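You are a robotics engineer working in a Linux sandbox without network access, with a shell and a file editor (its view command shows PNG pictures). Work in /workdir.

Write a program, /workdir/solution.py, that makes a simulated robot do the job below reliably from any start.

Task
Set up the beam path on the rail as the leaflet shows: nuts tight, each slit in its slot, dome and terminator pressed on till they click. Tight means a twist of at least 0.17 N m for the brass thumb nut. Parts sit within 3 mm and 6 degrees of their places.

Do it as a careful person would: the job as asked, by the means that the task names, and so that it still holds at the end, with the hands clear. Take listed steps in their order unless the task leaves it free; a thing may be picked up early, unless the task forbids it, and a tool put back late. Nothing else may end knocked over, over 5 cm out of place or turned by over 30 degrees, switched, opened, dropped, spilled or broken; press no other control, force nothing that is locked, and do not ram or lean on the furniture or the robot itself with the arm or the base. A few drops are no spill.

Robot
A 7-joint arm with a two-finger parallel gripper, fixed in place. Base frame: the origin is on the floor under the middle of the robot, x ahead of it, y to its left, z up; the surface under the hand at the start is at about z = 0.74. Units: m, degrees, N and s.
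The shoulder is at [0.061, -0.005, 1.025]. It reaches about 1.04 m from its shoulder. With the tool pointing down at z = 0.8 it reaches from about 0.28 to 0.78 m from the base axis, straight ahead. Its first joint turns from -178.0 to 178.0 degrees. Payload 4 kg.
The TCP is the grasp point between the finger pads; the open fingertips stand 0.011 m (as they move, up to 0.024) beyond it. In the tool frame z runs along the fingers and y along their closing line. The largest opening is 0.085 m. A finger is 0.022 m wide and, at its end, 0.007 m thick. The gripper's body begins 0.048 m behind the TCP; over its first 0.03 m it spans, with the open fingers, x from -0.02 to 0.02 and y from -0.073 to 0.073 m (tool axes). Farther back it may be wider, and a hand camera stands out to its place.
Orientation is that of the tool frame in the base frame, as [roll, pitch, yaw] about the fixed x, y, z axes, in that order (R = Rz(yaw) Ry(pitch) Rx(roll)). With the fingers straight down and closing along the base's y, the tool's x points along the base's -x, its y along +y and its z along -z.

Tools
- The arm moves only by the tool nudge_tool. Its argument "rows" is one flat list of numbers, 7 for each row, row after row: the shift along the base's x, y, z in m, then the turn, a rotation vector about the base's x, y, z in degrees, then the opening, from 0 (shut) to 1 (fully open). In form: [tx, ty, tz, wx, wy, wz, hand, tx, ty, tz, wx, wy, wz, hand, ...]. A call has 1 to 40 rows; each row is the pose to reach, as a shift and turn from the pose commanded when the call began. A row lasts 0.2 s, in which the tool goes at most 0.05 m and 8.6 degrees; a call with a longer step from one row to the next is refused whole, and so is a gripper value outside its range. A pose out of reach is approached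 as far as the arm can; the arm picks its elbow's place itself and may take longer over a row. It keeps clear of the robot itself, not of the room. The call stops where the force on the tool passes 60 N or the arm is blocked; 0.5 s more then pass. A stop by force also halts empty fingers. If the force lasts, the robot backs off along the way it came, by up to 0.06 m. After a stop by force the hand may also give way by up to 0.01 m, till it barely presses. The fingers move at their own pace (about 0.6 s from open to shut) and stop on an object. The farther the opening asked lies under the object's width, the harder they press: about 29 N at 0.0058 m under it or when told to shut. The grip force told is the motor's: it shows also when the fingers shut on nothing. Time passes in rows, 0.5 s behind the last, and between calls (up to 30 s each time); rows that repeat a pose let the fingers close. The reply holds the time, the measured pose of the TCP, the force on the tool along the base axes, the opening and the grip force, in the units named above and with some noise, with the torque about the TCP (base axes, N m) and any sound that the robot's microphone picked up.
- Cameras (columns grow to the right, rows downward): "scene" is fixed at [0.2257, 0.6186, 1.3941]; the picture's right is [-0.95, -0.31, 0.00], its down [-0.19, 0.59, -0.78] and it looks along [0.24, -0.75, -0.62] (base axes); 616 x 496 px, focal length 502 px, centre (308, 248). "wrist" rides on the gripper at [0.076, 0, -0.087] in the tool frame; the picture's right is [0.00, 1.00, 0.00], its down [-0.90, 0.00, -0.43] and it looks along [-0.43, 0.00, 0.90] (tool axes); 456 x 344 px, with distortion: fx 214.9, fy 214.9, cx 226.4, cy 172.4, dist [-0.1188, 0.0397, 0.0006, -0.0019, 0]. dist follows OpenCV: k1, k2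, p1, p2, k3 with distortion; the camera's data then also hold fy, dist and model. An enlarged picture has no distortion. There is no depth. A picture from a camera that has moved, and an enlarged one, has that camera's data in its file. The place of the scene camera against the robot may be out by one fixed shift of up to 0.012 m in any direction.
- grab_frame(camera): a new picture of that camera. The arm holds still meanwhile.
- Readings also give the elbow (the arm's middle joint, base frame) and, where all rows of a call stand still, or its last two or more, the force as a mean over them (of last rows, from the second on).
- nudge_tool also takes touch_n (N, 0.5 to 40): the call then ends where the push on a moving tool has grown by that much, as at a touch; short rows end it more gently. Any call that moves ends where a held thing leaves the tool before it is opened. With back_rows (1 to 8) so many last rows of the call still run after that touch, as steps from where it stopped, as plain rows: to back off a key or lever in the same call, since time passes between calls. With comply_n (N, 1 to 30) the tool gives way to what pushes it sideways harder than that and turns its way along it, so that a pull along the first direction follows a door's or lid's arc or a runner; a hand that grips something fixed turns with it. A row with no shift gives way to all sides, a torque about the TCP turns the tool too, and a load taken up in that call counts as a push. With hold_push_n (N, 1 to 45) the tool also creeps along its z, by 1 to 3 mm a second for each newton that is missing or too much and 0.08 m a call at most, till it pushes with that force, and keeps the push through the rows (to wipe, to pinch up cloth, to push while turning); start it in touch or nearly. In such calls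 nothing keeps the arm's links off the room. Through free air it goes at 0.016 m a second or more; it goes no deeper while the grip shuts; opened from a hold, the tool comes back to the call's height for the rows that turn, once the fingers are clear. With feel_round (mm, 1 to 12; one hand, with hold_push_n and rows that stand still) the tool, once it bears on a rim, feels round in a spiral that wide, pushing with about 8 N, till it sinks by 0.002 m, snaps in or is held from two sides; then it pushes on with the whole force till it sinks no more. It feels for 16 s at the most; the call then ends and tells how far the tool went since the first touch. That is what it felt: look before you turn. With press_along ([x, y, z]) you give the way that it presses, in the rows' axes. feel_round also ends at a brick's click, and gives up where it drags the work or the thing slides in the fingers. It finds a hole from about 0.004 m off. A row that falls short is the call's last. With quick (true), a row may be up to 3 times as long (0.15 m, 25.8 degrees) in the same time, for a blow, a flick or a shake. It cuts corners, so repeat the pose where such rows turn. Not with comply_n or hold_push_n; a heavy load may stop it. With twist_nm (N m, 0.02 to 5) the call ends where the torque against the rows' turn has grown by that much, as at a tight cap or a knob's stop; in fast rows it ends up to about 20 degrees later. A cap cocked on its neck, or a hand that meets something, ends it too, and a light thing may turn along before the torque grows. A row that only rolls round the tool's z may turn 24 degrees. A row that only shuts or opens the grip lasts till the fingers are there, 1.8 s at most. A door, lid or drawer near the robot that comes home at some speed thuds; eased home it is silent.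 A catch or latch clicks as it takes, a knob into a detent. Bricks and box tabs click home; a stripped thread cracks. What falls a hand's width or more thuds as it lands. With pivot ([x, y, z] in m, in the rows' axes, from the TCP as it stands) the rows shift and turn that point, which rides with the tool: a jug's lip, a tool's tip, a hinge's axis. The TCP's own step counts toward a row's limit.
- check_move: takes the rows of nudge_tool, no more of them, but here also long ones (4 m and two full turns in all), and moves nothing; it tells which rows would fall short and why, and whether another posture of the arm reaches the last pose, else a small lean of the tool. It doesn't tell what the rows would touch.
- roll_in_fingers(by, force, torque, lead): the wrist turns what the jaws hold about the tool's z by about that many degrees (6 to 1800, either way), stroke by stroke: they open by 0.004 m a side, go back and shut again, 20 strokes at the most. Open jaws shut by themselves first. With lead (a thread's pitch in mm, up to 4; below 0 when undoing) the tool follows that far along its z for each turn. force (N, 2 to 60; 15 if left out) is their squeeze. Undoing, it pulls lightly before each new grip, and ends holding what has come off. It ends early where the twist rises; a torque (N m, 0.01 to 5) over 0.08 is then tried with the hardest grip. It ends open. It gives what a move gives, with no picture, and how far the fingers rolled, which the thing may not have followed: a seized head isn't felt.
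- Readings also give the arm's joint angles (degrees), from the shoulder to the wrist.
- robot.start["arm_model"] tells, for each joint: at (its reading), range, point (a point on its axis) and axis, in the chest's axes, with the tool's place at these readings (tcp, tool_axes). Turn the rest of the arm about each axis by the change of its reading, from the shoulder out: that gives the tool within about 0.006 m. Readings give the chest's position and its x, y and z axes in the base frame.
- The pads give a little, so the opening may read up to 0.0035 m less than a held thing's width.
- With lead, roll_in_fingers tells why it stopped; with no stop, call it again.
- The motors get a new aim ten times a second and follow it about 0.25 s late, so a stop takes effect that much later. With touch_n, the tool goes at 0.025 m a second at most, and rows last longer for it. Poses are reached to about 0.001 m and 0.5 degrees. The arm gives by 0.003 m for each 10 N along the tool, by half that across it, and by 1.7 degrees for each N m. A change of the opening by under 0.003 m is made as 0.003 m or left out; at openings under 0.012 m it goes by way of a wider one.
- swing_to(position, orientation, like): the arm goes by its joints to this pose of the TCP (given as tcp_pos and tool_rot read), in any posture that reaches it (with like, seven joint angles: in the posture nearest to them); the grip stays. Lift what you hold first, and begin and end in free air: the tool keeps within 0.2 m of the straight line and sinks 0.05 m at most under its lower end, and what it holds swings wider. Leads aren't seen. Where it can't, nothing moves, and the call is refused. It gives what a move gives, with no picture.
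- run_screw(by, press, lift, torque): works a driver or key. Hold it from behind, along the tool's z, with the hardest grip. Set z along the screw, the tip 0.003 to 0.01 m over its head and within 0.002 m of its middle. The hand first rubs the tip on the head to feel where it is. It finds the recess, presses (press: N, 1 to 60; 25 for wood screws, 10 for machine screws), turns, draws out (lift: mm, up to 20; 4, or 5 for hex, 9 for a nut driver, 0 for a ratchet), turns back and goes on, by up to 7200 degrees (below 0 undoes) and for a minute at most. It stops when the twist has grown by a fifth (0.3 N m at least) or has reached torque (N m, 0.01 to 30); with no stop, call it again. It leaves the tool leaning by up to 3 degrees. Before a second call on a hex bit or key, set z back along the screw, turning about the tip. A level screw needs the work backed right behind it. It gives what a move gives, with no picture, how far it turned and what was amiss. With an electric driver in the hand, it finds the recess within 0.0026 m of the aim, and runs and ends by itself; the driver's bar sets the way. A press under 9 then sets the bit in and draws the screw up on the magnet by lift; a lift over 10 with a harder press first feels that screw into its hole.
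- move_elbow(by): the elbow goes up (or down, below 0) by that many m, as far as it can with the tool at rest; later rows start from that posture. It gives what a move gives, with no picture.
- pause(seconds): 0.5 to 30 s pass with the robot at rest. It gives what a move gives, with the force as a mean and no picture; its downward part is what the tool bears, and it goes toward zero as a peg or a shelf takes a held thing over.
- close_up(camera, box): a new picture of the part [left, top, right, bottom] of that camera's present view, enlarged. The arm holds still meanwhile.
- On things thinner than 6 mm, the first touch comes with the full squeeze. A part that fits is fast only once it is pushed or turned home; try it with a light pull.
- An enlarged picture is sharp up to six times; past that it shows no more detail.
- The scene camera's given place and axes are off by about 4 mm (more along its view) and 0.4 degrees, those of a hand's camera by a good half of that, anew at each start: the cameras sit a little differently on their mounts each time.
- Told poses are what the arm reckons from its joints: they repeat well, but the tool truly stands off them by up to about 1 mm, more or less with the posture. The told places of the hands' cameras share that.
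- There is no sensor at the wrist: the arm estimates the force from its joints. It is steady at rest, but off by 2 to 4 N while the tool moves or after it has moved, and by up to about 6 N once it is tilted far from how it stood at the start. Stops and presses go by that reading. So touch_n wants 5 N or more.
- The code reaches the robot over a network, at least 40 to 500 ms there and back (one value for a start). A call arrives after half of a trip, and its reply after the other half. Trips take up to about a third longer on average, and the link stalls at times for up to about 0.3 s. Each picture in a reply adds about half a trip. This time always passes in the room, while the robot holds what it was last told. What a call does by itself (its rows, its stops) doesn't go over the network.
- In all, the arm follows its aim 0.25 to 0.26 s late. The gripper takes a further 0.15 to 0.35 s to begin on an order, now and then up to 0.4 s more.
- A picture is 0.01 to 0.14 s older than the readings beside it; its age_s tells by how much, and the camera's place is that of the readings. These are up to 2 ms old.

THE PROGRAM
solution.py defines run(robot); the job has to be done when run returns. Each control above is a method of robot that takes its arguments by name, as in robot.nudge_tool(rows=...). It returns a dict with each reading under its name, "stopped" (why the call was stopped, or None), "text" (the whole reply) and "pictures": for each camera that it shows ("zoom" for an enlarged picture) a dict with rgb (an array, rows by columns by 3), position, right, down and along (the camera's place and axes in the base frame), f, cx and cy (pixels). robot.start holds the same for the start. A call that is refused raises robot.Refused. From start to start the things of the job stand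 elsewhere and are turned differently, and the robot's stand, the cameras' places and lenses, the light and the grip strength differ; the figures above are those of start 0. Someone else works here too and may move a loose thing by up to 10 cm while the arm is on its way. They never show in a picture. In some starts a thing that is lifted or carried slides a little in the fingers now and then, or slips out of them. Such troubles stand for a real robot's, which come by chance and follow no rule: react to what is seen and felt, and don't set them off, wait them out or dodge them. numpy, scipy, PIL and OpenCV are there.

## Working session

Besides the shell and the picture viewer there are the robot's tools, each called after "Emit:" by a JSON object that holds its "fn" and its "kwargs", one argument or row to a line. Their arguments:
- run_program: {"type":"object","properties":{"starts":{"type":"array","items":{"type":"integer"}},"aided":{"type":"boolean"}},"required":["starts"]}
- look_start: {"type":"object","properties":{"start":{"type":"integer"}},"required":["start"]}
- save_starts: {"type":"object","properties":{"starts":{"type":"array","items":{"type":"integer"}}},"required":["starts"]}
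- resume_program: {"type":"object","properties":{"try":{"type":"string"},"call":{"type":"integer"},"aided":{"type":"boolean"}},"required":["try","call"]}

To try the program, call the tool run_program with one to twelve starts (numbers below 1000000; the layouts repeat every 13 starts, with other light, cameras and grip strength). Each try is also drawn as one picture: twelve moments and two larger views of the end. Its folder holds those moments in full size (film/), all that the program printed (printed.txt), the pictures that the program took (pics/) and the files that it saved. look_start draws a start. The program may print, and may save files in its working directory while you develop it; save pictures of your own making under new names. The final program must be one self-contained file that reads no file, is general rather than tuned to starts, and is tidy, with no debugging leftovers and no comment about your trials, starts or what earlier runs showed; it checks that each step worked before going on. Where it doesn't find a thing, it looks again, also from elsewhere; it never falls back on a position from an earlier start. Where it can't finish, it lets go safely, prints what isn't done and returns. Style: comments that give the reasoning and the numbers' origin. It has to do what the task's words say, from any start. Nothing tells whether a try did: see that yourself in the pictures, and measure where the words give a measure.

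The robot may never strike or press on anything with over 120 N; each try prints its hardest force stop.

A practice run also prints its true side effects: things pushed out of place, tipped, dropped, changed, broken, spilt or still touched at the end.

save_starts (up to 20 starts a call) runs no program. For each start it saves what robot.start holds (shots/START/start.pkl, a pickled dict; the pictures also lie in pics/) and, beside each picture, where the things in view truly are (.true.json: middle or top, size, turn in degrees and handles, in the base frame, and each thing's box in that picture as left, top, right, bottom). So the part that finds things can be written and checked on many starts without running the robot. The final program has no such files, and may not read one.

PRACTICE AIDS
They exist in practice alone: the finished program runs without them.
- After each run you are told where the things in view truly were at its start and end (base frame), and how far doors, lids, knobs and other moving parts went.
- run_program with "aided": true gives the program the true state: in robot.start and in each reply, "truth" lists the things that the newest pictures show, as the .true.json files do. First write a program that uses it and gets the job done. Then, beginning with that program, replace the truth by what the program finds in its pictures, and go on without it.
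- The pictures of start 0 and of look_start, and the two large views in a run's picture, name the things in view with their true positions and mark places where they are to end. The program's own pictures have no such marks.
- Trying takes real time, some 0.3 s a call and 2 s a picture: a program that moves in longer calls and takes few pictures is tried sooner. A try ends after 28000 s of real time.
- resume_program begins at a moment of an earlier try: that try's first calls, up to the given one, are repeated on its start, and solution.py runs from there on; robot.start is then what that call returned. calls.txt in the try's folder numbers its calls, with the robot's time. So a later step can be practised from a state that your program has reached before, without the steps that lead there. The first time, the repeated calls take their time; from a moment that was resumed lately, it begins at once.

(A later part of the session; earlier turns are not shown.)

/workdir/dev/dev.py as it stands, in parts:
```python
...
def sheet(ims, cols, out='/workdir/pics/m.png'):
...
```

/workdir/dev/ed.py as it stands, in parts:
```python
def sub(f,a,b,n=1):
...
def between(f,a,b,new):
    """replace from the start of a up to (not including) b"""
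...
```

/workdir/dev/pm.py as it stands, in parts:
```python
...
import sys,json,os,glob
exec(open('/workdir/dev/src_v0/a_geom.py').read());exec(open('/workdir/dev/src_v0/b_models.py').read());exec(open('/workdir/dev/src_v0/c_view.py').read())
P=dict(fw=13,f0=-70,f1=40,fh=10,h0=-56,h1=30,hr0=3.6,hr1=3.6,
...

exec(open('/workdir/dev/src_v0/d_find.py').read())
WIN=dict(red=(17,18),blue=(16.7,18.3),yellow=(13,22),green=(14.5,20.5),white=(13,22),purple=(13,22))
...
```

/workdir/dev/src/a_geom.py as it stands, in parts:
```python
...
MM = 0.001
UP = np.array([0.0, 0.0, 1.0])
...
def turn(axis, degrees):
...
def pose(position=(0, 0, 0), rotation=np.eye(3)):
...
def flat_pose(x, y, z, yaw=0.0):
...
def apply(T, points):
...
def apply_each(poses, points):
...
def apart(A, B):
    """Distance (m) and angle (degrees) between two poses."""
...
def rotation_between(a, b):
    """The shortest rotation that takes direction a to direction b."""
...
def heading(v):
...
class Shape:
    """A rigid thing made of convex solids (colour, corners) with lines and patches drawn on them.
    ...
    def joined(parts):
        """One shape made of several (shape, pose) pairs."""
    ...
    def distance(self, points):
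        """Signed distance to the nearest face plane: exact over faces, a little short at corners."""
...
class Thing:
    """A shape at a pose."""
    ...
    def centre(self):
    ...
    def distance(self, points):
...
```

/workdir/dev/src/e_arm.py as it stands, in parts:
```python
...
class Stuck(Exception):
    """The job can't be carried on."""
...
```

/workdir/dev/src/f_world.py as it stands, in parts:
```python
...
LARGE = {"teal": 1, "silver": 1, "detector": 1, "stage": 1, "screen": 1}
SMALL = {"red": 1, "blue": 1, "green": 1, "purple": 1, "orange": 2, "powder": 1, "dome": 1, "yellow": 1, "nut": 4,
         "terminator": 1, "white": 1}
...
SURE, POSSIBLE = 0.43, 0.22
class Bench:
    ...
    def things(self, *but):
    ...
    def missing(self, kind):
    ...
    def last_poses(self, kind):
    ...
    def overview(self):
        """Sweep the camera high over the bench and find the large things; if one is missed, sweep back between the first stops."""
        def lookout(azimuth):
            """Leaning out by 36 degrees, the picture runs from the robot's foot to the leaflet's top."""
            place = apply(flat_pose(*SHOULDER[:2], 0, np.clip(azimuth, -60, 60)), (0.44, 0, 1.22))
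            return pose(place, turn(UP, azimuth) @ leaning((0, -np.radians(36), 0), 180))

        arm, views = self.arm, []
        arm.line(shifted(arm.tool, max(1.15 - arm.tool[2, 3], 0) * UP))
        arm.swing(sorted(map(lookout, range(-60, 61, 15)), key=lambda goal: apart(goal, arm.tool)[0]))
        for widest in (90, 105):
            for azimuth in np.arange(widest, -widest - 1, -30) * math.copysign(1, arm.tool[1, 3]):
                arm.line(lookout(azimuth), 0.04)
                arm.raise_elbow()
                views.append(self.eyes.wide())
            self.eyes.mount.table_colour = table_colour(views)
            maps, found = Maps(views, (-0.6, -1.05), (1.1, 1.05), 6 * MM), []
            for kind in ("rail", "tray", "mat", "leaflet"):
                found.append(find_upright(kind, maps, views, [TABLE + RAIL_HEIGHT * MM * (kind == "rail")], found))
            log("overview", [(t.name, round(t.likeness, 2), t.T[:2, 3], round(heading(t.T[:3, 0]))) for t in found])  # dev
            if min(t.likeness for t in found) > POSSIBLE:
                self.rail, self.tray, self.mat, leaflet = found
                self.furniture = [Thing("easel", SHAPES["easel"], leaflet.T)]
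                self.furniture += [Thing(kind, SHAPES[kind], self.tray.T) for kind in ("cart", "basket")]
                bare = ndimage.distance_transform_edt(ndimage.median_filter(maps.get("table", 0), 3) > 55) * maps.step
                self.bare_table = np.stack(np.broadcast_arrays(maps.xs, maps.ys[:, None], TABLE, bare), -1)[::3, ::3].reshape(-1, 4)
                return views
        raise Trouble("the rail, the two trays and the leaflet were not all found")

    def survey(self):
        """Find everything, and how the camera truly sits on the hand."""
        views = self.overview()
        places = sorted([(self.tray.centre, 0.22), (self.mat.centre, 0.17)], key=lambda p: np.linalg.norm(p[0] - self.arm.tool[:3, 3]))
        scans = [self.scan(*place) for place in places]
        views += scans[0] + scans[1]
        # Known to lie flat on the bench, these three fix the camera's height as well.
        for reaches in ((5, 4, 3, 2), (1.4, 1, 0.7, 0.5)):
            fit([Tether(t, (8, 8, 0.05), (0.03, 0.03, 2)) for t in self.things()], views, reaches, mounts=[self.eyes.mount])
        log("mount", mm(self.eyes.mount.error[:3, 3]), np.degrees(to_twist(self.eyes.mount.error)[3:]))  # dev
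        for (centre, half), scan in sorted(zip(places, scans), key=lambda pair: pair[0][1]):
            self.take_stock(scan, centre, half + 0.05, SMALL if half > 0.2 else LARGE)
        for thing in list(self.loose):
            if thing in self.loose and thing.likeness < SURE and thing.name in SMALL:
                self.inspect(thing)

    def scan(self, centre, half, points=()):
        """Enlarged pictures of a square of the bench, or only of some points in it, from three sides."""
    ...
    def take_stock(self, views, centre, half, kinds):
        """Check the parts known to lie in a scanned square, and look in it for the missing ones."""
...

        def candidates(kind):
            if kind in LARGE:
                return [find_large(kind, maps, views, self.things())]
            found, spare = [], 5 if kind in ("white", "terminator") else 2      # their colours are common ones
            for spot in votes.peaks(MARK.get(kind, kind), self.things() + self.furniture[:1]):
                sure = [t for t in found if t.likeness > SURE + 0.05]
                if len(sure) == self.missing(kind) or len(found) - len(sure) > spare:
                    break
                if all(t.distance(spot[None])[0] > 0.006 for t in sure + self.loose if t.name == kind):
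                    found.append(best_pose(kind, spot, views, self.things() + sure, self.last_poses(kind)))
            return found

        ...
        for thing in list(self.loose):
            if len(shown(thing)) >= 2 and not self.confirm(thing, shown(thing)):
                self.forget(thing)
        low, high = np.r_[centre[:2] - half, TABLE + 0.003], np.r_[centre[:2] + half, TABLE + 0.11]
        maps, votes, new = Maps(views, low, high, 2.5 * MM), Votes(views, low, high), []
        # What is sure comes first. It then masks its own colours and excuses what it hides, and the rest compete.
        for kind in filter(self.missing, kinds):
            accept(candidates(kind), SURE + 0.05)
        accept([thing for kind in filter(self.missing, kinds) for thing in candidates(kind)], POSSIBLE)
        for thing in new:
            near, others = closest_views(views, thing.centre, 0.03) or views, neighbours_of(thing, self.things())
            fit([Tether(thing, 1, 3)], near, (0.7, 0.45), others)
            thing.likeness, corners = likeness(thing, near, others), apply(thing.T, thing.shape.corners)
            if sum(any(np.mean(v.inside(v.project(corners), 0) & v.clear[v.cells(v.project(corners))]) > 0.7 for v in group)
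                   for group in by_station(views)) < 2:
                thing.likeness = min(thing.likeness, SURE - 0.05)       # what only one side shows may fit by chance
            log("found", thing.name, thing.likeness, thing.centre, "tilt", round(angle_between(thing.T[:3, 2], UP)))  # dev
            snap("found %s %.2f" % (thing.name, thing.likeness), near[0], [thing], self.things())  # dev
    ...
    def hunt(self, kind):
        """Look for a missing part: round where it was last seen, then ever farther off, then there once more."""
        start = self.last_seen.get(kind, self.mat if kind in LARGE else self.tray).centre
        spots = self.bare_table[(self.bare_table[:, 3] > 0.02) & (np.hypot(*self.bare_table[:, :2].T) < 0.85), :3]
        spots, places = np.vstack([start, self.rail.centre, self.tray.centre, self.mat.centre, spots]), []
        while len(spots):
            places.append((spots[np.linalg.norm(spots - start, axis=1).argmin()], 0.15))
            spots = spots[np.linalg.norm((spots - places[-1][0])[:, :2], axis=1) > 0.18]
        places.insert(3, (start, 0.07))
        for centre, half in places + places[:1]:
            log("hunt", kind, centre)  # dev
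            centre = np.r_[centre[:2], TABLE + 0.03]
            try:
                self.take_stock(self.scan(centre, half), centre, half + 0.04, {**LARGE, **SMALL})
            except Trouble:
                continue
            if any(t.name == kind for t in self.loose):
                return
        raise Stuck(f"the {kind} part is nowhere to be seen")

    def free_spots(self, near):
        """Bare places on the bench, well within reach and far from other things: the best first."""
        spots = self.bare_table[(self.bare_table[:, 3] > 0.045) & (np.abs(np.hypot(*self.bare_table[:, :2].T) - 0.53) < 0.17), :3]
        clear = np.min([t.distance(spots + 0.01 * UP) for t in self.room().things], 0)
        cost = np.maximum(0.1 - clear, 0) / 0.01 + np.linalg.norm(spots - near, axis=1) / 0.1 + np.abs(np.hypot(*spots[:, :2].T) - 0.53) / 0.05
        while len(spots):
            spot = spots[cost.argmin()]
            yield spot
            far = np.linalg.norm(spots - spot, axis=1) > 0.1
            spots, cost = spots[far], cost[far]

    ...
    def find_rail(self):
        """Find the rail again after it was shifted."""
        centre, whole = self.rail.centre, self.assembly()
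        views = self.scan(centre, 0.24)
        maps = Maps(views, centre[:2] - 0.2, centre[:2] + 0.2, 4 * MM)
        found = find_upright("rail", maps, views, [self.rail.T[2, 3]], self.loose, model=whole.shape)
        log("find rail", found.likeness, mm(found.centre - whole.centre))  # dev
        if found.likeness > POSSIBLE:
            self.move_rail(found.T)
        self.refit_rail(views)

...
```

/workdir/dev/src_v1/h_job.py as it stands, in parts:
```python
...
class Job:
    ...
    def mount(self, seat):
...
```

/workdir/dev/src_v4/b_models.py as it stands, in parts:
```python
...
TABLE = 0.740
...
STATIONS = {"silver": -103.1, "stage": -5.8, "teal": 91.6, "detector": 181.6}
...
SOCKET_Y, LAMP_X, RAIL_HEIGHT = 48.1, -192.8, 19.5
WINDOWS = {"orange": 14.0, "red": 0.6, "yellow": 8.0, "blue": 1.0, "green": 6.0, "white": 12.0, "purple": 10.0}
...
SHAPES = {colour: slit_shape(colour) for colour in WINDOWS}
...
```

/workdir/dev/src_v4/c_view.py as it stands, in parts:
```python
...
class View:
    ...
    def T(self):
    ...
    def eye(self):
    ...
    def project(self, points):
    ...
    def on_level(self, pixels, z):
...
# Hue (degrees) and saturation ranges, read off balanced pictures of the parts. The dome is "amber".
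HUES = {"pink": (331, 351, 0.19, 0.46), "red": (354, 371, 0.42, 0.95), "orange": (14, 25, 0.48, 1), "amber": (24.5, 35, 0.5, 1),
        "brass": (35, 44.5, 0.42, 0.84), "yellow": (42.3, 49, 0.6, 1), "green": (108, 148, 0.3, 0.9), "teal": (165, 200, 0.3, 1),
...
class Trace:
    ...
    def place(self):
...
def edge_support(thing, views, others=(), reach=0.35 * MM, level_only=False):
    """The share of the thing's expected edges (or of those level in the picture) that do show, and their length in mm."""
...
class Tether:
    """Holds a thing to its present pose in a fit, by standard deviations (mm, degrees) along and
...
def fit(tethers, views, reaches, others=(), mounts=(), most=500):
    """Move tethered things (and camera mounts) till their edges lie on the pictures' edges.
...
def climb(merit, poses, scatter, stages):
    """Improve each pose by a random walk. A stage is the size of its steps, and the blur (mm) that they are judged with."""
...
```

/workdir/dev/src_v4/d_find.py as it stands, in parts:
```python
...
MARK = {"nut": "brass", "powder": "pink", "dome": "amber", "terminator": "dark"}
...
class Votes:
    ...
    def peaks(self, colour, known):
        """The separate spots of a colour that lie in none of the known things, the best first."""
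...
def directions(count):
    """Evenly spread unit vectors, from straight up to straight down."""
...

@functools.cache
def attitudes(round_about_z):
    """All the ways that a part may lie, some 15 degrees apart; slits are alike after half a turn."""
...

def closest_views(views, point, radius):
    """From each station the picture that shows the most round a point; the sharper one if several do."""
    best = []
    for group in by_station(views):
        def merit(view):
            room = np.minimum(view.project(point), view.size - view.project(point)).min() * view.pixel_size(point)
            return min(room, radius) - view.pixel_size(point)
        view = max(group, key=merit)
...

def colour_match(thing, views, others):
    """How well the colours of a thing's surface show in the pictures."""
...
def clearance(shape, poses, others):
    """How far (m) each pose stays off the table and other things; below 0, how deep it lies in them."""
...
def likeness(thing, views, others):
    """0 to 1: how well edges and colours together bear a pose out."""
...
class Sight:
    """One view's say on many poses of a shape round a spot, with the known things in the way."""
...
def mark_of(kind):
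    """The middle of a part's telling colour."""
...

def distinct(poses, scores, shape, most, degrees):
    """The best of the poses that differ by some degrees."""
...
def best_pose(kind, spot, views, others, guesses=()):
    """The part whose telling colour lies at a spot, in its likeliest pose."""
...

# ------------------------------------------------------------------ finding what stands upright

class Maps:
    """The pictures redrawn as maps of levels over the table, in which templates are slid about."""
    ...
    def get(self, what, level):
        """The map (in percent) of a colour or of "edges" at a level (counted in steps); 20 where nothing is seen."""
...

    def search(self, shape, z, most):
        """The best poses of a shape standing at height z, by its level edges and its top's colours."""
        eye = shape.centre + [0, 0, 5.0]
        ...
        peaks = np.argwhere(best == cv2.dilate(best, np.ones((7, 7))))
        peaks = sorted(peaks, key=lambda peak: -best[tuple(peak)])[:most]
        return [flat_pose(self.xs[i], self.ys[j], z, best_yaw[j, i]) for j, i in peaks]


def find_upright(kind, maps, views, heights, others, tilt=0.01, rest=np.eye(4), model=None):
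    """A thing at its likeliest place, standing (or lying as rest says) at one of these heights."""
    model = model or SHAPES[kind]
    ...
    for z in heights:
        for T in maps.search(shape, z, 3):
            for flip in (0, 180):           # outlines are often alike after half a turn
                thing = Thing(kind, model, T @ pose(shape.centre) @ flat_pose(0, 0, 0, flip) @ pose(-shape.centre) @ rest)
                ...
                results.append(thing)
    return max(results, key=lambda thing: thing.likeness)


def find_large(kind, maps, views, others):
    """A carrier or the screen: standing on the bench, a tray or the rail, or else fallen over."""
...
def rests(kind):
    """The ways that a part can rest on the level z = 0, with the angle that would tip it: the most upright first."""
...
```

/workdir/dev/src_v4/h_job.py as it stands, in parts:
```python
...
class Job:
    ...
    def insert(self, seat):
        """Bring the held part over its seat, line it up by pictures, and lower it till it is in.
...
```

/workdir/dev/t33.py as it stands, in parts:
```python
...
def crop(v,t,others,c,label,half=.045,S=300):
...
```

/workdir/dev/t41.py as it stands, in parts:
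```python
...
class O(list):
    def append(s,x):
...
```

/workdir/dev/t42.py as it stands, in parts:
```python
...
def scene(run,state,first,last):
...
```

```bash
cd /workdir && export OMP_NUM_THREADS=1 OPENBLAS_NUM_THREADS=1 && python3 - <<'E'
exec(open('dev/ed.py').read())
sub('d_find.py','''    def search(self, shape, z, most):
        """The best poses of a shape standing at height z, by its level edges and its top's colours."""''','''    def search(self, shape, z, others):
        """The three best poses of a shape standing clear of others at height z, by its level edges and its top's colours."""''')
sub('d_find.py','''        peaks = sorted(peaks, key=lambda peak: -best[tuple(peak)])[:most]
        return [flat_pose(self.xs[i], self.ys[j], z, best_yaw[j, i]) for j, i in peaks]
''','''        peaks = sorted(peaks, key=lambda peak: -best[tuple(peak)])[:40]
        poses = np.array([flat_pose(self.xs[i], self.ys[j], z, best_yaw[j, i]) for j, i in peaks])
        return poses[clearance(shape, poses, others) > -2.2 * self.step][:3]
''')
sub('d_find.py','maps.search(shape, z, 3)','maps.search(shape, z, others)')
sub('d_find.py','''    return max(results, key=lambda thing: thing.likeness)
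''','''    return max(results, key=lambda thing: thing.likeness, default=Thing(kind, model, np.eye(4)))
''')
sub('d_find.py','''            for flip in (0, 180):           # outlines''','''            for flip in (0, 180)[:2 - model.round]:         # outlines''')
between('d_find.py','def find_large(','@functools.cache\ndef rests','''def find_by_outline(kind, maps, views, others):
    """A part standing on the bench, a tray or the rail, or else fallen over there."""
    best = None
    for rest in [np.eye(4)] + [rest for rest, _ in rests(kind) if rest[2, 2] < 0.99]:
        thing = find_upright(kind, maps, views, TABLE + np.array([8, 0, RAIL_HEIGHT]) * MM, others, 3, rest)
        near = closest_views(views, thing.centre, thing.shape.radius) or views
        fit([Tether(thing, 2, 3)], near, (1.2, 0.8, 0.6, 0.45), others)
        thing.likeness = likeness(thing, near, others)
        log("    outline", kind, rest[2, :3], thing.likeness, thing.centre)  # dev
        best = thing if best is None or thing.likeness > best.likeness else best
        if best.likeness > (0.3 if kind == "screen" else 0.43 if kind in STATIONS else 0.6):
            break
    return best


''')
between('f_world.py','        def candidates(kind):','        for thing in list(self.loose):\n            if len(shown','''        def unclaimed(thing, rivals):
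            return all(np.linalg.norm(thing.centre - t.centre) > (0.011 if t.name == thing.name else 0.005)
                       for t in self.loose + self.mounted + rivals)

        def candidates(kind):
            if kind in LARGE:
                return [find_by_outline(kind, maps, views, self.things())]
            found, sure, spare = [], [], 5 if kind in ("white", "terminator") else 2        # their colours are common ones
            for spot in itertools.islice(votes.peaks(MARK.get(kind, kind), self.things() + self.furniture[:1]), 14):
                if len(sure) == self.missing(kind) or len(found) - len(sure) > spare:
                    break
                if all(t.distance(spot[None])[0] > 0.006 for t in sure + self.things() if t.name == kind):
                    thing = best_pose(kind, spot, views, self.things() + sure, self.last_poses(kind))
                    found += [thing] * unclaimed(thing, sure)
                    sure = [t for t in found if t.likeness > SURE + 0.05]
            return found

        def accept(found, least):
            log("  candidates", [(t.name, round(t.likeness, 2)) for t in found]) if found else None  # dev
            for thing in sorted(found, key=lambda t: -t.likeness):
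                thing.likeness = likeness(thing, closest_views(views, thing.centre, 0.03), self.things())
                if self.missing(thing.name) and thing.likeness > least and unclaimed(thing, self.phantoms * (thing.likeness < SURE)):
                    self.loose.append(thing)
                    new.append(thing)

''')
sub('f_world.py','''        accept([thing for kind in filter(self.missing, kinds) for thing in candidates(kind)], POSSIBLE)
''','''        for kind in filter(self.missing, [kind for kind in kinds if kind in SMALL]):        # its colour may be turned away
            accept([find_by_outline(kind, maps, views, self.things())], SURE + 0.05)
        accept([thing for kind in filter(self.missing, kinds) for thing in candidates(kind)], POSSIBLE)
''')
E
cat > dev/t43.py <<'E'
__name__='x';exec(open('/workdir/dev/t42.py').read())
log=lambda *a:print(*[('%.3g'%x if isinstance(x,float) else x) for x in a])
b,V=scene('019_start59',496,497,512);t=time.time();c=np.r_[b.last_seen['powder'].centre[:2],TABLE+.03]
b.take_stock(V,c,.19,{**LARGE,**SMALL});print(time.time()-t)
E
python3 dev/t43.py; cat dev/t32.py
```

```text
    outline powder [0. 0. 1.] 0.0738 [0.577 0.27  0.747]
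    outline powder [0.996 0.087 0.   ] 0.0834 [0.64  0.063 0.754]
    outline powder [-0. -0. -1.] 0.333 [0.566 0.089 0.765]
  candidates [('powder', 0.33)]
3.414673328399658
# take_stock on the bench sets
exec(open('/workdir/dev/off.py').read())
import types
part=int(sys.argv[1]);_LOG['dir']=f'/tmp/off/p{part}';os.makedirs(_LOG['dir'],exist_ok=True);open(_LOG['dir']+'/log.txt','w')
snap=lambda *a:None
def stub(fx):
    b=Bench.__new__(Bench);b.arm=types.SimpleNamespace(held=None);b.rail,b.tray,b.mat=fx[:3];b.furniture=[];b.loose=[];b.mounted=[];b.last_seen={};b.phantoms=[];b.failed_grasps=[];return b
for name in ([n for n in BENCH if any(a in n for a in sys.argv[2:])] if sys.argv[2:] else BENCH[part::2]):
    L,V,W,fx=load_bench(name);b=stub(fx);t0=time.time();log(name)
    if not name[4:7] in('005','006'): b.furniture=fx[3:]
    if W: b.take_stock(W,b.mat.centre,.22,LARGE)
    t1=time.time();b.take_stock(V,b.tray.centre,.27,SMALL)
    msg=[]
    for k,c,yaw,tilt in truth(L):
        if k=='rail' or (k in LARGE and not W): continue
        ts=sorted((t for t in b.loose if t.name==k),key=lambda t:np.linalg.norm(t.centre-c))
        if not ts: continue
        d=np.linalg.norm(ts[0].centre-c)/MM;dt=abs(angle_between(ts[0].T[:3,2],UP)-tilt)
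        if d>2.2 or dt>5: msg.append('BAD %s d%.1f dt%.0f like %.2f'%(k,d,dt,ts[0].likeness))
    print(name,'%.0f+%.0fs'%(t1-t0,time.time()-t1),'missing',[k for k in {**(LARGE if W else {}),**SMALL} if b.missing(k)],'low',[(t.name,round(t.likeness,2)) for t in b.loose if t.likeness<SURE+.03],msg,flush=True)
    pickle.dump([(t.name,t.T,t.likeness) for t in b.loose],open(f'/tmp/off/stock_{name}.pkl','wb'))
```

```bash
cd /workdir && export OMP_NUM_THREADS=1 OPENBLAS_NUM_THREADS=1 && sed -n '/^class Shape/,/^class Thing/p' dev/src/a_geom.py; cat > dev/t43.py <<'E'
__name__='x';exec(open('/workdir/dev/t42.py').read())
log=lambda *a:print(*[('%.3g'%x if isinstance(x,float) else x) for x in a])
b,V=scene('019_start59',496,497,512);t=time.time();c=np.r_[b.last_seen['powder'].centre[:2],TABLE+.03]
maps=Maps(V,c[:2]-.19,c[:2]+.19,2.5*MM);ims=[]
for rest,_ in rests('powder'):
    sh=Shape.joined([(SHAPES['powder'],rest)])
    for z in(8,0): print(rest[2,:3],z,[(apply(T,sh.centre),round(heading(T[:3,0]))) for T in maps.search(sh,TABLE+z*MM,b.things())])
t=find_by_outline('powder',maps,V,b.things());print(t.T)
vs=closest_views(V,t.centre,.03);print(edge_support(t,vs,b.things(),.45*MM),colour_match(t,vs,b.things()))
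ims+=[crop(v,t,b.things(),t.centre,'',.04,220) for v in vs]
t=best_pose('powder',apply(t.T,mark_of('powder')),V,b.things(),[t.T]);print(t.T,t.likeness,edge_support(t,vs,b.things(),.45*MM),colour_match(t,vs,b.things()))
ims+=[crop(v,t,b.things(),t.centre,'',.04,220) for v in vs];sheet(ims,6)
v=vs[-1];q=v.project(apply(t.T,(0,0,.014)));x=v.rgb[int(q[1]),int(q[0])]*np.float32([.6,.62,.61]/v.mount.table_colour);print(cv2.cvtColor(np.float32([[x]]),cv2.COLOR_RGB2HSV))
E
python3 dev/t43.py
```

```text
class Shape:
    """A rigid thing made of convex solids (colour, corners) with lines and patches drawn on them.

    It keeps what the fits need: face planes for hiding, samples along all edges with the
    normals of the two faces that meet there, and coloured samples of the surface.
    A line is (corners, normal of its face or None for a chamfer's throat, depth under the surface);
    a patch is (colour, corners, normal of its face); a hollow is the corners of a slot or bore.
    """

    def __init__(self, solids, lines=(), spacing=1.5, patches=(), hollows=(), round_about_z=False):
        self.round = round_about_z
        self.spacing = spacing * MM
        self.hollows = [np.unique(ConvexHull(np.multiply(c, MM)).equations.round(7), axis=0) for c in hollows]
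        hulls, edges, skin = [], [], []
        for colour, corners in solids:
            corners = np.asarray(corners, float) * MM
            hull = ConvexHull(corners)
            hulls.append(np.unique(hull.equations.round(7), axis=0))
            for face, others in enumerate(hull.neighbors):
                for k, other in enumerate(others):
                    n1, n2 = hull.equations[face, :3], hull.equations[other, :3]
                    if other > face and n1 @ n2 < 0.9999:
                        a, b = corners[np.delete(hull.simplices[face], k)]
                        edges.append((a, b, n1, n2, n1 @ n2 < 0.85, 0.0))
            skin += [(*spot, colour) for spot in self._surface(corners, hull)]
        for corners, normal, depth in list(lines) + [(c, n, 0.0) for _, c, n in patches]:
            corners = np.asarray(corners, float) * MM
            for a, b in zip(corners, np.roll(corners, -1, 0)):
                n = unit(unit(np.cross(UP, b - a)) + UP) if normal is None else np.asarray(normal, float)
                edges.append((a, b, n, n, True, depth * MM))
        rows = []
        for a, b, n1, n2, crease, depth in edges:
            length = np.linalg.norm(b - a)
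            count = max(1, round(length / self.spacing))
            for s in (np.arange(count) + 0.5) / count:
                rows.append(np.r_[a + s * (b - a), (b - a) / length, n1, n2, crease, depth, length / count / MM])
        rows = np.array(rows)
        self.points, self.tangents, self.n1, self.n2 = (rows[:, i:i + 3] for i in (0, 3, 6, 9))
        self.crease, self.depth, self.length = rows[:, 12] > 0, rows[:, 13], rows[:, 14]
        self._set_solids([(colour, np.asarray(c, float) * MM) for colour, c in solids], hulls)
        points, normals, areas, colours = (np.array(column) for column in zip(*skin))
        outer = self.distance(points + 0.3 * MM * normals) > 0
        self.skin, self.skin_normals, self.skin_areas = points[outer], normals[outer], areas[outer]
        self.skin_colours = colours[outer].astype(object)
        for colour, corners, normal in patches:
            slab = ConvexHull(np.vstack([np.add(corners, np.multiply(normal, d)) for d in (-0.5, 0.5)]) * MM).equations
            self.skin_colours[(self.skin @ slab[:, :3].T + slab[:, 3]).max(1) < 0] = colour

    def _set_solids(self, solids, hulls):
        self.solids, self.hulls, self.planes = solids, hulls, np.vstack(hulls)
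        self.first_plane = np.cumsum([0] + [len(h) for h in hulls[:-1]])
        self.boxes = np.array([(c.min(0), c.max(0)) for _, c in solids])
        self.corners = np.vstack([c for _, c in solids])
        self.low, self.high = self.corners.min(0), self.corners.max(0)
        self.centre = (self.low + self.high) / 2
        self.radius = np.linalg.norm(self.corners - self.centre, axis=1).max()

    @staticmethod
    def joined(parts):
        """One shape made of several (shape, pose) pairs."""
        whole = copy.copy(parts[0][0])
        for name in ("probes", "feelers"):
            whole.__dict__.pop(name, None)
        for name in ("points", "skin"):
            setattr(whole, name, np.vstack([apply(T, getattr(s, name)) for s, T in parts]))
        for name in ("tangents", "n1", "n2", "skin_normals"):
            setattr(whole, name, np.vstack([getattr(s, name) @ T[:3, :3].T for s, T in parts]))
        for name in ("crease", "depth", "length", "skin_areas", "skin_colours"):
            setattr(whole, name, np.concatenate([getattr(s, name) for s, _ in parts]))
        whole.hollows = [planes @ inverse(T) for s, T in parts for planes in s.hollows]
        whole._set_solids([(colour, apply(T, c)) for s, T in parts for colour, c in s.solids],
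                          [planes @ inverse(T) for s, T in parts for planes in s.hulls])
        return whole

    def probes(self):
        """Points for clearance checks: the corners, and edge and surface samples thinned to a grid."""
        points = np.vstack([self.points, self.skin])
        _, kept = np.unique(np.round(points / max(self.spacing, 3 * MM)), axis=0, return_index=True)
        return np.vstack([self.corners, points[kept]])

    def feelers(self):
        """A few well-spread points for quick checks of many poses; corners count double."""
        points, chosen = np.vstack([self.corners, self.skin]), []
        away = np.linalg.norm(points - self.centre, axis=1)
        for _ in range(48):
            chosen.append(points[np.argmax(away * (1 + (np.arange(len(points)) < len(self.corners))))])
            away = np.minimum(away, np.linalg.norm(points - chosen[-1], axis=1))
        return np.array(chosen)

    def gap(self, points, most):
        """The least distance of any of the points from the solids, if that is under most."""
        reach = max(most, 0)
        points = points[((points > self.low - reach) & (points < self.high + reach)).all(1)]
        for (low, high), planes in zip(self.boxes, self.hulls) if len(points) else ():
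            near = points[((points > low - reach) & (points < high + reach)).all(1)]
            if len(near):
                most = min(most, (near @ planes[:, :3].T + planes[:, 3]).max(1).min())
        return most

    def _surface(self, corners, hull):
        """Evenly spread samples (point, normal, mm²) of a hull, from a low-discrepancy sequence."""
        a, b, c = (corners[hull.simplices[:, i]] for i in range(3))
        area = np.cumsum(np.linalg.norm(np.cross(b - a, c - a), axis=1) / 2)
        count = int(np.clip(area[-1] / (2 * self.spacing) ** 2, 8, 400))
        k = np.arange(count) + 0.5
        face = np.searchsorted(area, k / count * area[-1])
        u, v = np.sqrt(k * 0.7548777 % 1)[:, None], (k * 0.5698403 % 1)[:, None]
        points = a[face] * (1 - u) + b[face] * u * (1 - v) + c[face] * u * v
        return zip(points, hull.equations[face, :3], itertools.repeat(area[-1] / count / MM ** 2))

    def distance(self, points):
        """Signed distance to the nearest face plane: exact over faces, a little short at corners."""
        return functools.reduce(np.minimum, ((points @ planes[:, :3].T + planes[:, 3]).max(1) for planes in self.hulls))

    def gaps(self, points, most):
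        """The distance (up to most) of each point from the material, with the hollows taken out; below 0 inside it."""
        gaps = np.full(len(points), float(most))
        for (low, high), planes in zip(self.boxes, self.hulls):
            near = np.flatnonzero(((points > low - most) & (points < high + most)).all(1))
            gaps[near] = np.minimum(gaps[near], (planes[:, :3] @ points[near].T + planes[:, 3:]).max(0))
        inside = np.flatnonzero(gaps < 0)
        for planes in self.hollows:
            gaps[inside] = np.maximum(gaps[inside], -(planes[:, :3] @ points[inside].T + planes[:, 3:]).max(0))
        return gaps

    def hides(self, points, eye, slack=0.2 * MM):
        """Which sight lines from the points to the eye (both in this frame) pass through a solid."""
        ray = eye - points
        to_centre = self.centre - points
        along = np.clip(np.sum(to_centre * ray, 1) / np.sum(ray * ray, 1), 0, 1)
        near = np.linalg.norm(to_centre - along[:, None] * ray, axis=1) < self.radius - min(slack, 0)
        hidden = np.zeros(len(points), bool)
        if near.any():
            outside = points[near] @ self.planes[:, :3].T + self.planes[:, 3] + slack
            rate = ray[near] @ self.planes[:, :3].T
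            t = -outside / np.where(np.abs(rate) < 1e-12, 1e-12, rate)
            enter = np.maximum.reduceat(np.where(rate <= -1e-12, t, 0), self.first_plane, 1)
            leave = np.minimum.reduceat(np.where(rate > -1e-12, t, 1), self.first_plane, 1)
            hidden[near] = (np.maximum(enter, 0) < np.minimum(leave, 1)).any(1)
        return hidden

    def cast(self, origins, rays):
        """How far each ray (a unit vector) goes till it meets the material."""
        origins, hit = np.broadcast_to(origins, rays.shape), np.full(len(rays), np.inf)
        for box, planes in zip(self.boxes, self.hulls):
            to_middle = box.mean(0) - origins
            near = np.flatnonzero(np.sum(to_middle ** 2, 1) - np.sum(to_middle * rays, 1) ** 2 < np.sum((box[1] - box[0]) ** 2) / 4)
            enter, leave = crossing(planes, origins[near], rays[near])
            hit[near] = np.minimum(hit[near], np.where(enter < leave, enter, np.inf))
        met = np.flatnonzero(np.isfinite(hit))
        for planes in self.hollows:
            enter, leave = crossing(planes, origins[met], rays[met])
            hit[met] = np.where((enter < hit[met]) & (hit[met] < leave), leave, hit[met])
        return hit

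    def visible_edges(self, eye):
        """Indices of the edge samples that show from the eye, and which of them lie on an outline."""
        ray = unit(eye - self.points)
        f1, f2 = np.sum(ray * self.n1, 1), np.sum(ray * self.n2, 1)
        outline = f1 * f2 < 0
        index = np.flatnonzero(outline | (self.crease & (np.minimum(f1, f2) > 0.12)))
        index = index[~self.hides(self.points[index] + self.depth[index, None] * UP, eye)]
        return index, outline[index]


class Thing:
[0. 0. 1.] 8 [(array([0.564, 0.081, 0.755]), 96), (array([0.629, 0.036, 0.755]), 90), (array([0.577, 0.156, 0.755]), 150)]
[0. 0. 1.] 0 [(array([0.632, 0.031, 0.747]), 150), (array([0.569, 0.079, 0.747]), -12), (array([0.577, 0.269, 0.747]), 150)]
[0.996 0.087 0.   ] 8 [(array([0.652, 0.119, 0.765]), 30), (array([0.612, 0.156, 0.765]), 42), (array([0.612, 0.084, 0.765]), 42)]
[0.996 0.087 0.   ] 0 [(array([0.637, 0.064, 0.757]), 42), (array([0.617, 0.084, 0.757]), 42), (array([0.642, 0.136, 0.757]), 48)]
[-0. -0. -1.] 8 [(array([0.562, 0.089, 0.755]), -18), (array([0.579, 0.264, 0.755]), 114), (array([0.682, 0.056, 0.755]), 24)]
[-0. -0. -1.] 0 [(array([0.564, 0.086, 0.747]), 96), (array([0.567, 0.074, 0.747]), 42), (array([0.634, 0.034, 0.747]), 24)]
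    outline powder [0. 0. 1.] 0.0738 [0.577 0.27  0.747]
    outline powder [0.996 0.087 0.   ] 0.0834 [0.64  0.063 0.754]
    outline powder [-0. -0. -1.] 0.333 [0.566 0.089 0.765]
[[-0.995  0.102  0.014  0.566]
 [ 0.101  0.992 -0.074  0.089]
 [-0.021 -0.072 -0.997  0.772]
 [ 0.     0.     0.     1.   ]]
(np.float64(0.3661536070081732), np.float64(454.899800663172)) 0.9681945849752596
[[ 0.242  0.888  0.392  0.562]
 [ 0.797  0.049 -0.602  0.094]
 [-0.554  0.458 -0.695  0.771]
 [ 0.     0.     0.     1.   ]] 0.41181842955946496 (np.float64(0.4640683225467886), np.float64(442.4801749711988)) 0.9719369723106157
[[[352.255   0.364   0.459]]]
```

View /workdir/pics/m.png

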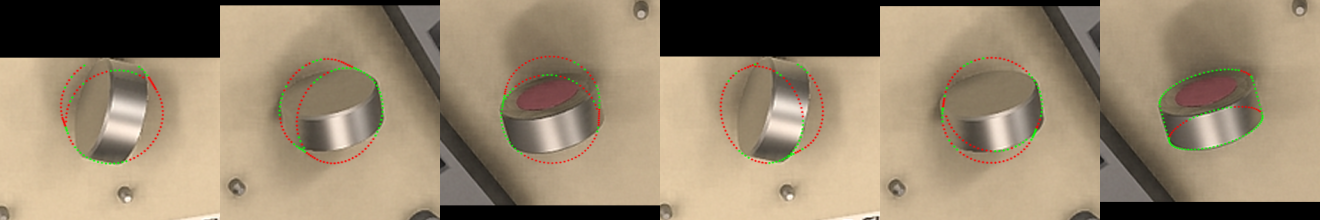

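```bash
cd /workdir && export OMP_NUM_THREADS=1 OPENBLAS_NUM_THREADS=1 && python3 - <<'E'
exec(open('dev/ed.py').read())
sub('c_view.py','"pink": (331, 351,','"pink": (331, 356,')
between('d_find.py','@functools.cache\ndef attitudes','def closest_views','''@functools.cache
def symmetries(kind):
    """The turns after which a part looks, and fits, the same."""
    count = 24 if SHAPES[kind].round else 2 if kind in WINDOWS else 1
    return np.array([flat_pose(0, 0, 0, 360 * k / count) for k in range(count)])


@functools.cache
def attitudes(kind):
    """All the ways that a part may lie, some 15 degrees apart."""
    rolls = [turn(UP, a) for a in range(0, 360 // len(symmetries(kind)), 15)]
    return np.array([rotation_between(UP, d) @ roll for d in directions(180) for roll in rolls])


''')
between('g_plan.py','@functools.cache\ndef symmetries','@functools.cache\ndef grasps','')
between('d_find.py','def distinct(','# ------------------------------------------------------------------ finding what stands','''def distinct(poses, scores, kind, most, degrees):
    """The best of the poses that differ by some degrees, or by as much in their place."""
    kept, least, shape = [], math.cos(math.radians(degrees)), SHAPES[kind]
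    middles = apply_each(poses, shape.centre[None])[:, 0]
    for k in np.argsort(-scores):
        same = (poses[kept, :3, 2] @ poses[k, :3, 2] > least) & ((poses[kept, :3, 0] @ (poses[k] @ symmetries(kind))[:, :3, 0].T).max(1) > least)
        if not (same & (np.linalg.norm(middles[kept] - middles[k], axis=1) < math.radians(degrees) * shape.radius)).any():
            kept.append(k)
            if len(kept) == most:
                break
    return poses[kept]


def best_pose(kind, spot, views, others, guesses=(), vague=False):
    """The part whose telling colour lies at a spot, or whose middle lies vaguely there, in its likeliest pose."""
    shape = SHAPES[kind]
    mark, views = shape.centre if vague else mark_of(kind), closest_views(views, spot, max(shape.radius, 0.03))
    others = [o for o in others if o.distance(spot[None])[0] < shape.radius + 0.055]
    sights = [Sight(shape, view, spot, others) for view in views]
    resting = np.array([flat_pose(0, 0, TABLE, yaw) @ rest for rest, _ in rests(kind) for yaw in range(0, 360, 10)])
    ups = (resting[::36, None] @ symmetries(kind))[..., 2, :3].reshape(-1, 3)        # which way is up in a part that rests

    def merit(poses, blur):
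        """Beside what the pictures say: a part neither sinks into things nor floats, and mostly lies on one of its faces."""
        if len(poses) > 4000:
            return np.r_[merit(poses[:4000], blur), merit(poses[4000:], blur)]
        gap, up = clearance(shape, poses, others) / MM, poses[:, 2, :3]
        tipped = np.degrees(np.abs(np.arcsin(up[:, 2:].clip(-1, 1)) - np.arcsin(ups[:, 2].clip(-1, 1))) if shape.round
                            else np.arccos((up @ ups.T).clip(-1, 1))).min(1)
        return (sum(sight.merit(poses, blur) for sight in sights) * 3 / max(len(sights), 1)
                - 12 / blur * np.maximum(-gap - 0.7, 0) - 6 * np.clip(gap - 1, 0, 4) + 15 / (1 + (tipped / 4) ** 2))

    # The spot's height is its least certain side, so resting poses are also tried on the table, behind it from each view.
    R = np.concatenate([attitudes(kind), resting[:, :3, :3]])
    poses, marks = [pose(spot - R @ mark, R), np.reshape(guesses, (-1, 4, 4))], apply_each(resting, mark[None])[:, 0]
    for view in views:
        poses.append(pose(view.on_level(view.project(spot), marks[:, 2:]) - marks, np.tile(np.eye(3), (len(marks), 1, 1))) @ resting)
    poses, scatter = np.concatenate(poses), Tether(Thing(kind, shape, np.eye(4)), 1.5, min(6, 0.19 / shape.radius), pose(mark)).scatter
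    if vague:
        rng, coarse = np.random.default_rng(0), max(shape.radius / 0.016, 1.6)
        poses = poses[rng.integers(len(poses), size=round(8e5 * shape.radius))]
        poses[:, :3, 3] += rng.normal(size=(len(poses), 3)) * 0.17 * shape.radius
        poses = distinct(poses, merit(poses, 1.5 * coarse), kind, 150, 12)
        poses, _ = climb(merit, poses, scatter, [(size * coarse, coarse) for size in (0.8, 0.6, 0.4, 0.4)])
    stages = (1, 1.6), (1, 1.6), (0.7, 1.6), (0.7, 0.8), (0.5, 0.8), (0.5, 0.8), (0.35, 0.8), (0.3, 0.5), (0.2, 0.5)
    poses, scores = climb(merit, distinct(poses, merit(poses, 2.5), kind, 20, 20), scatter, stages)
    found = [Thing(kind, shape, T) for T in distinct(poses, scores, kind, 4, 10)]
    for thing in found:
        fit([Tether(thing, 1, 4)], views, (0.8, 0.5), others, most=200)
    thing = found[merit(np.array([thing.T for thing in found]), 0.5).argmax()]
    fit([Tether(thing, 1, 4)], views, (0.6, 0.4), others)
    thing.likeness = likeness(thing, views, others)
    return thing


''')
sub('d_find.py','''    """A thing at its likeliest place, standing (or lying as rest says) at one of these heights."""''','''    """A thing at its likeliest places, the best first, standing (or lying as rest says) at one of these heights."""''')
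sub('d_find.py','''    return max(results, key=lambda thing: thing.likeness, default=Thing(kind, model, np.eye(4)))
''','''    return sorted(results, key=lambda thing: -thing.likeness) or [Thing(kind, model, np.eye(4))]
''')
between('d_find.py','def find_by_outline(','@functools.cache\ndef rests','''def find_by_outline(kind, maps, views, others):
    """A part standing on the bench, a tray or the rail; or else fallen over there; or else leaning on something."""
    found, enough = [], 0.3 if kind == "screen" else 0.43 if kind in STATIONS else 0.6
    for rest in [np.eye(4)] + [rest for rest, _ in rests(kind) if rest[2, 2] < 0.99]:
        thing, *worse = find_upright(kind, maps, views, TABLE + np.array([8, 0, RAIL_HEIGHT]) * MM, others, 3, rest)
        near = closest_views(views, thing.centre, thing.shape.radius) or views
        fit([Tether(thing, 2, 3)], near, (1.2, 0.8, 0.6, 0.45), others)
        thing.likeness = likeness(thing, near, others)
        log("    outline", kind, rest[2, :3], thing.likeness, thing.centre)  # dev
        if thing.likeness > enough:
            return thing
        found += [thing] + worse
    seeds = []
    for thing in sorted(found, key=lambda t: -t.likeness):
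        if thing.likeness and len(seeds) < 4 and all(np.linalg.norm(thing.centre - seed) > 0.35 * thing.shape.radius for seed in seeds):
            seeds.append(thing.centre)
            found.append(best_pose(kind, thing.centre, views, others, vague=True))
            log("    leaning", kind, found[-1].likeness, found[-1].centre, found[-1].T[2, :3])  # dev
            if found[-1].likeness > enough + 0.05:
                break
    return max(found, key=lambda thing: thing.likeness)


''')
sub('f_world.py','''(kind == "rail")], found))''','''(kind == "rail")], found)[0])''')
sub('f_world.py','''self.loose, model=whole.shape)''','''self.loose, model=whole.shape)[0]''')
sub('f_world.py','''        def candidates(kind):
            if kind in LARGE:
                return [find_by_outline(kind, maps, views, self.things())]
''','''        @functools.cache
        def by_outline(kind):
            return [find_by_outline(kind, maps, views, self.things())]

        def candidates(kind):
            if kind in LARGE:
                return by_outline(kind)
''')
sub('f_world.py','''        for kind in filter(self.missing, [kind for kind in kinds if kind in SMALL]):        # its colour may be turned away
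            accept([find_by_outline(kind, maps, views, self.things())], SURE + 0.05)
''','''        for kind in filter(self.missing, kinds):        # its colour may be turned away, or lost against what it lies on
            accept(by_outline(kind), SURE + 0.05)
''')
between('f_world.py','        places.insert(3, (start, 0.07))','    def free_spots','''        places.insert(3, (start, 0.07))
        wanted = self.missing(kind)
        for centre, half in places + places[:1]:
            log("hunt", kind, centre)  # dev
            last, centre = (centre, half) is places[0], np.r_[centre[:2], TABLE + 0.03]
            with contextlib.suppress(Trouble):
                self.inspect_doubtful(self.take_stock(self.scan(centre, half), centre, half + 0.04, {**LARGE, **SMALL}))
            if self.missing(kind) < wanted:
                return
        raise Stuck(f"the {kind} part is nowhere to be seen")

''')
E
cat > dev/t43.py <<'E'
__name__='x';exec(open('/workdir/dev/t42.py').read())
log=lambda *a:print(*[('%.3g'%x if isinstance(x,float) else x) for x in a])
b,V=scene('019_start59',496,497,512);t=time.time();c=np.r_[b.last_seen['powder'].centre[:2],TABLE+.03]
maps=Maps(V,c[:2]-.19,c[:2]+.19,2.5*MM);ims=[]
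t=find_by_outline('powder',maps,V,b.things());print(t.T)
vs=closest_views(V,t.centre,.03)
ims+=[crop(v,t,b.things(),t.centre,'',.04,220) for v in vs]
t0=time.time();b.take_stock(V,c,.19,{**LARGE,**SMALL});print(time.time()-t0);sheet(ims,6)
E
time python3 dev/t43.py
```

```text
    outline powder [0. 0. 1.] 0.0738 [0.577 0.27  0.747]
    outline powder [0.996 0.087 0.   ] 0.0834 [0.64  0.063 0.754]
    outline powder [-0. -0. -1.] 0.333 [0.566 0.089 0.765]
    leaning powder 0.639 [0.565 0.09  0.766] [1.    0.027 0.008]
    leaning powder 0.625 [0.565 0.09  0.766] [0.989 0.146 0.008]
    leaning powder 0 [0.678 0.072 0.745] [-0.023  0.007 -1.   ]
    leaning powder 0.645 [0.565 0.09  0.766] [1.    0.026 0.007]
[[ 0.021 -0.912  0.409  0.563]
 [ 0.017 -0.409 -0.913  0.096]
 [ 1.     0.026  0.007  0.766]
 [ 0.     0.     0.     1.   ]]
  candidates [('powder', 0.63)]
found powder 0.63 [0.565 0.09  0.766] tilt 90
0.8172688484191895
real	0m12.056s
user	0m11.916s
sys	0m0.159s
```

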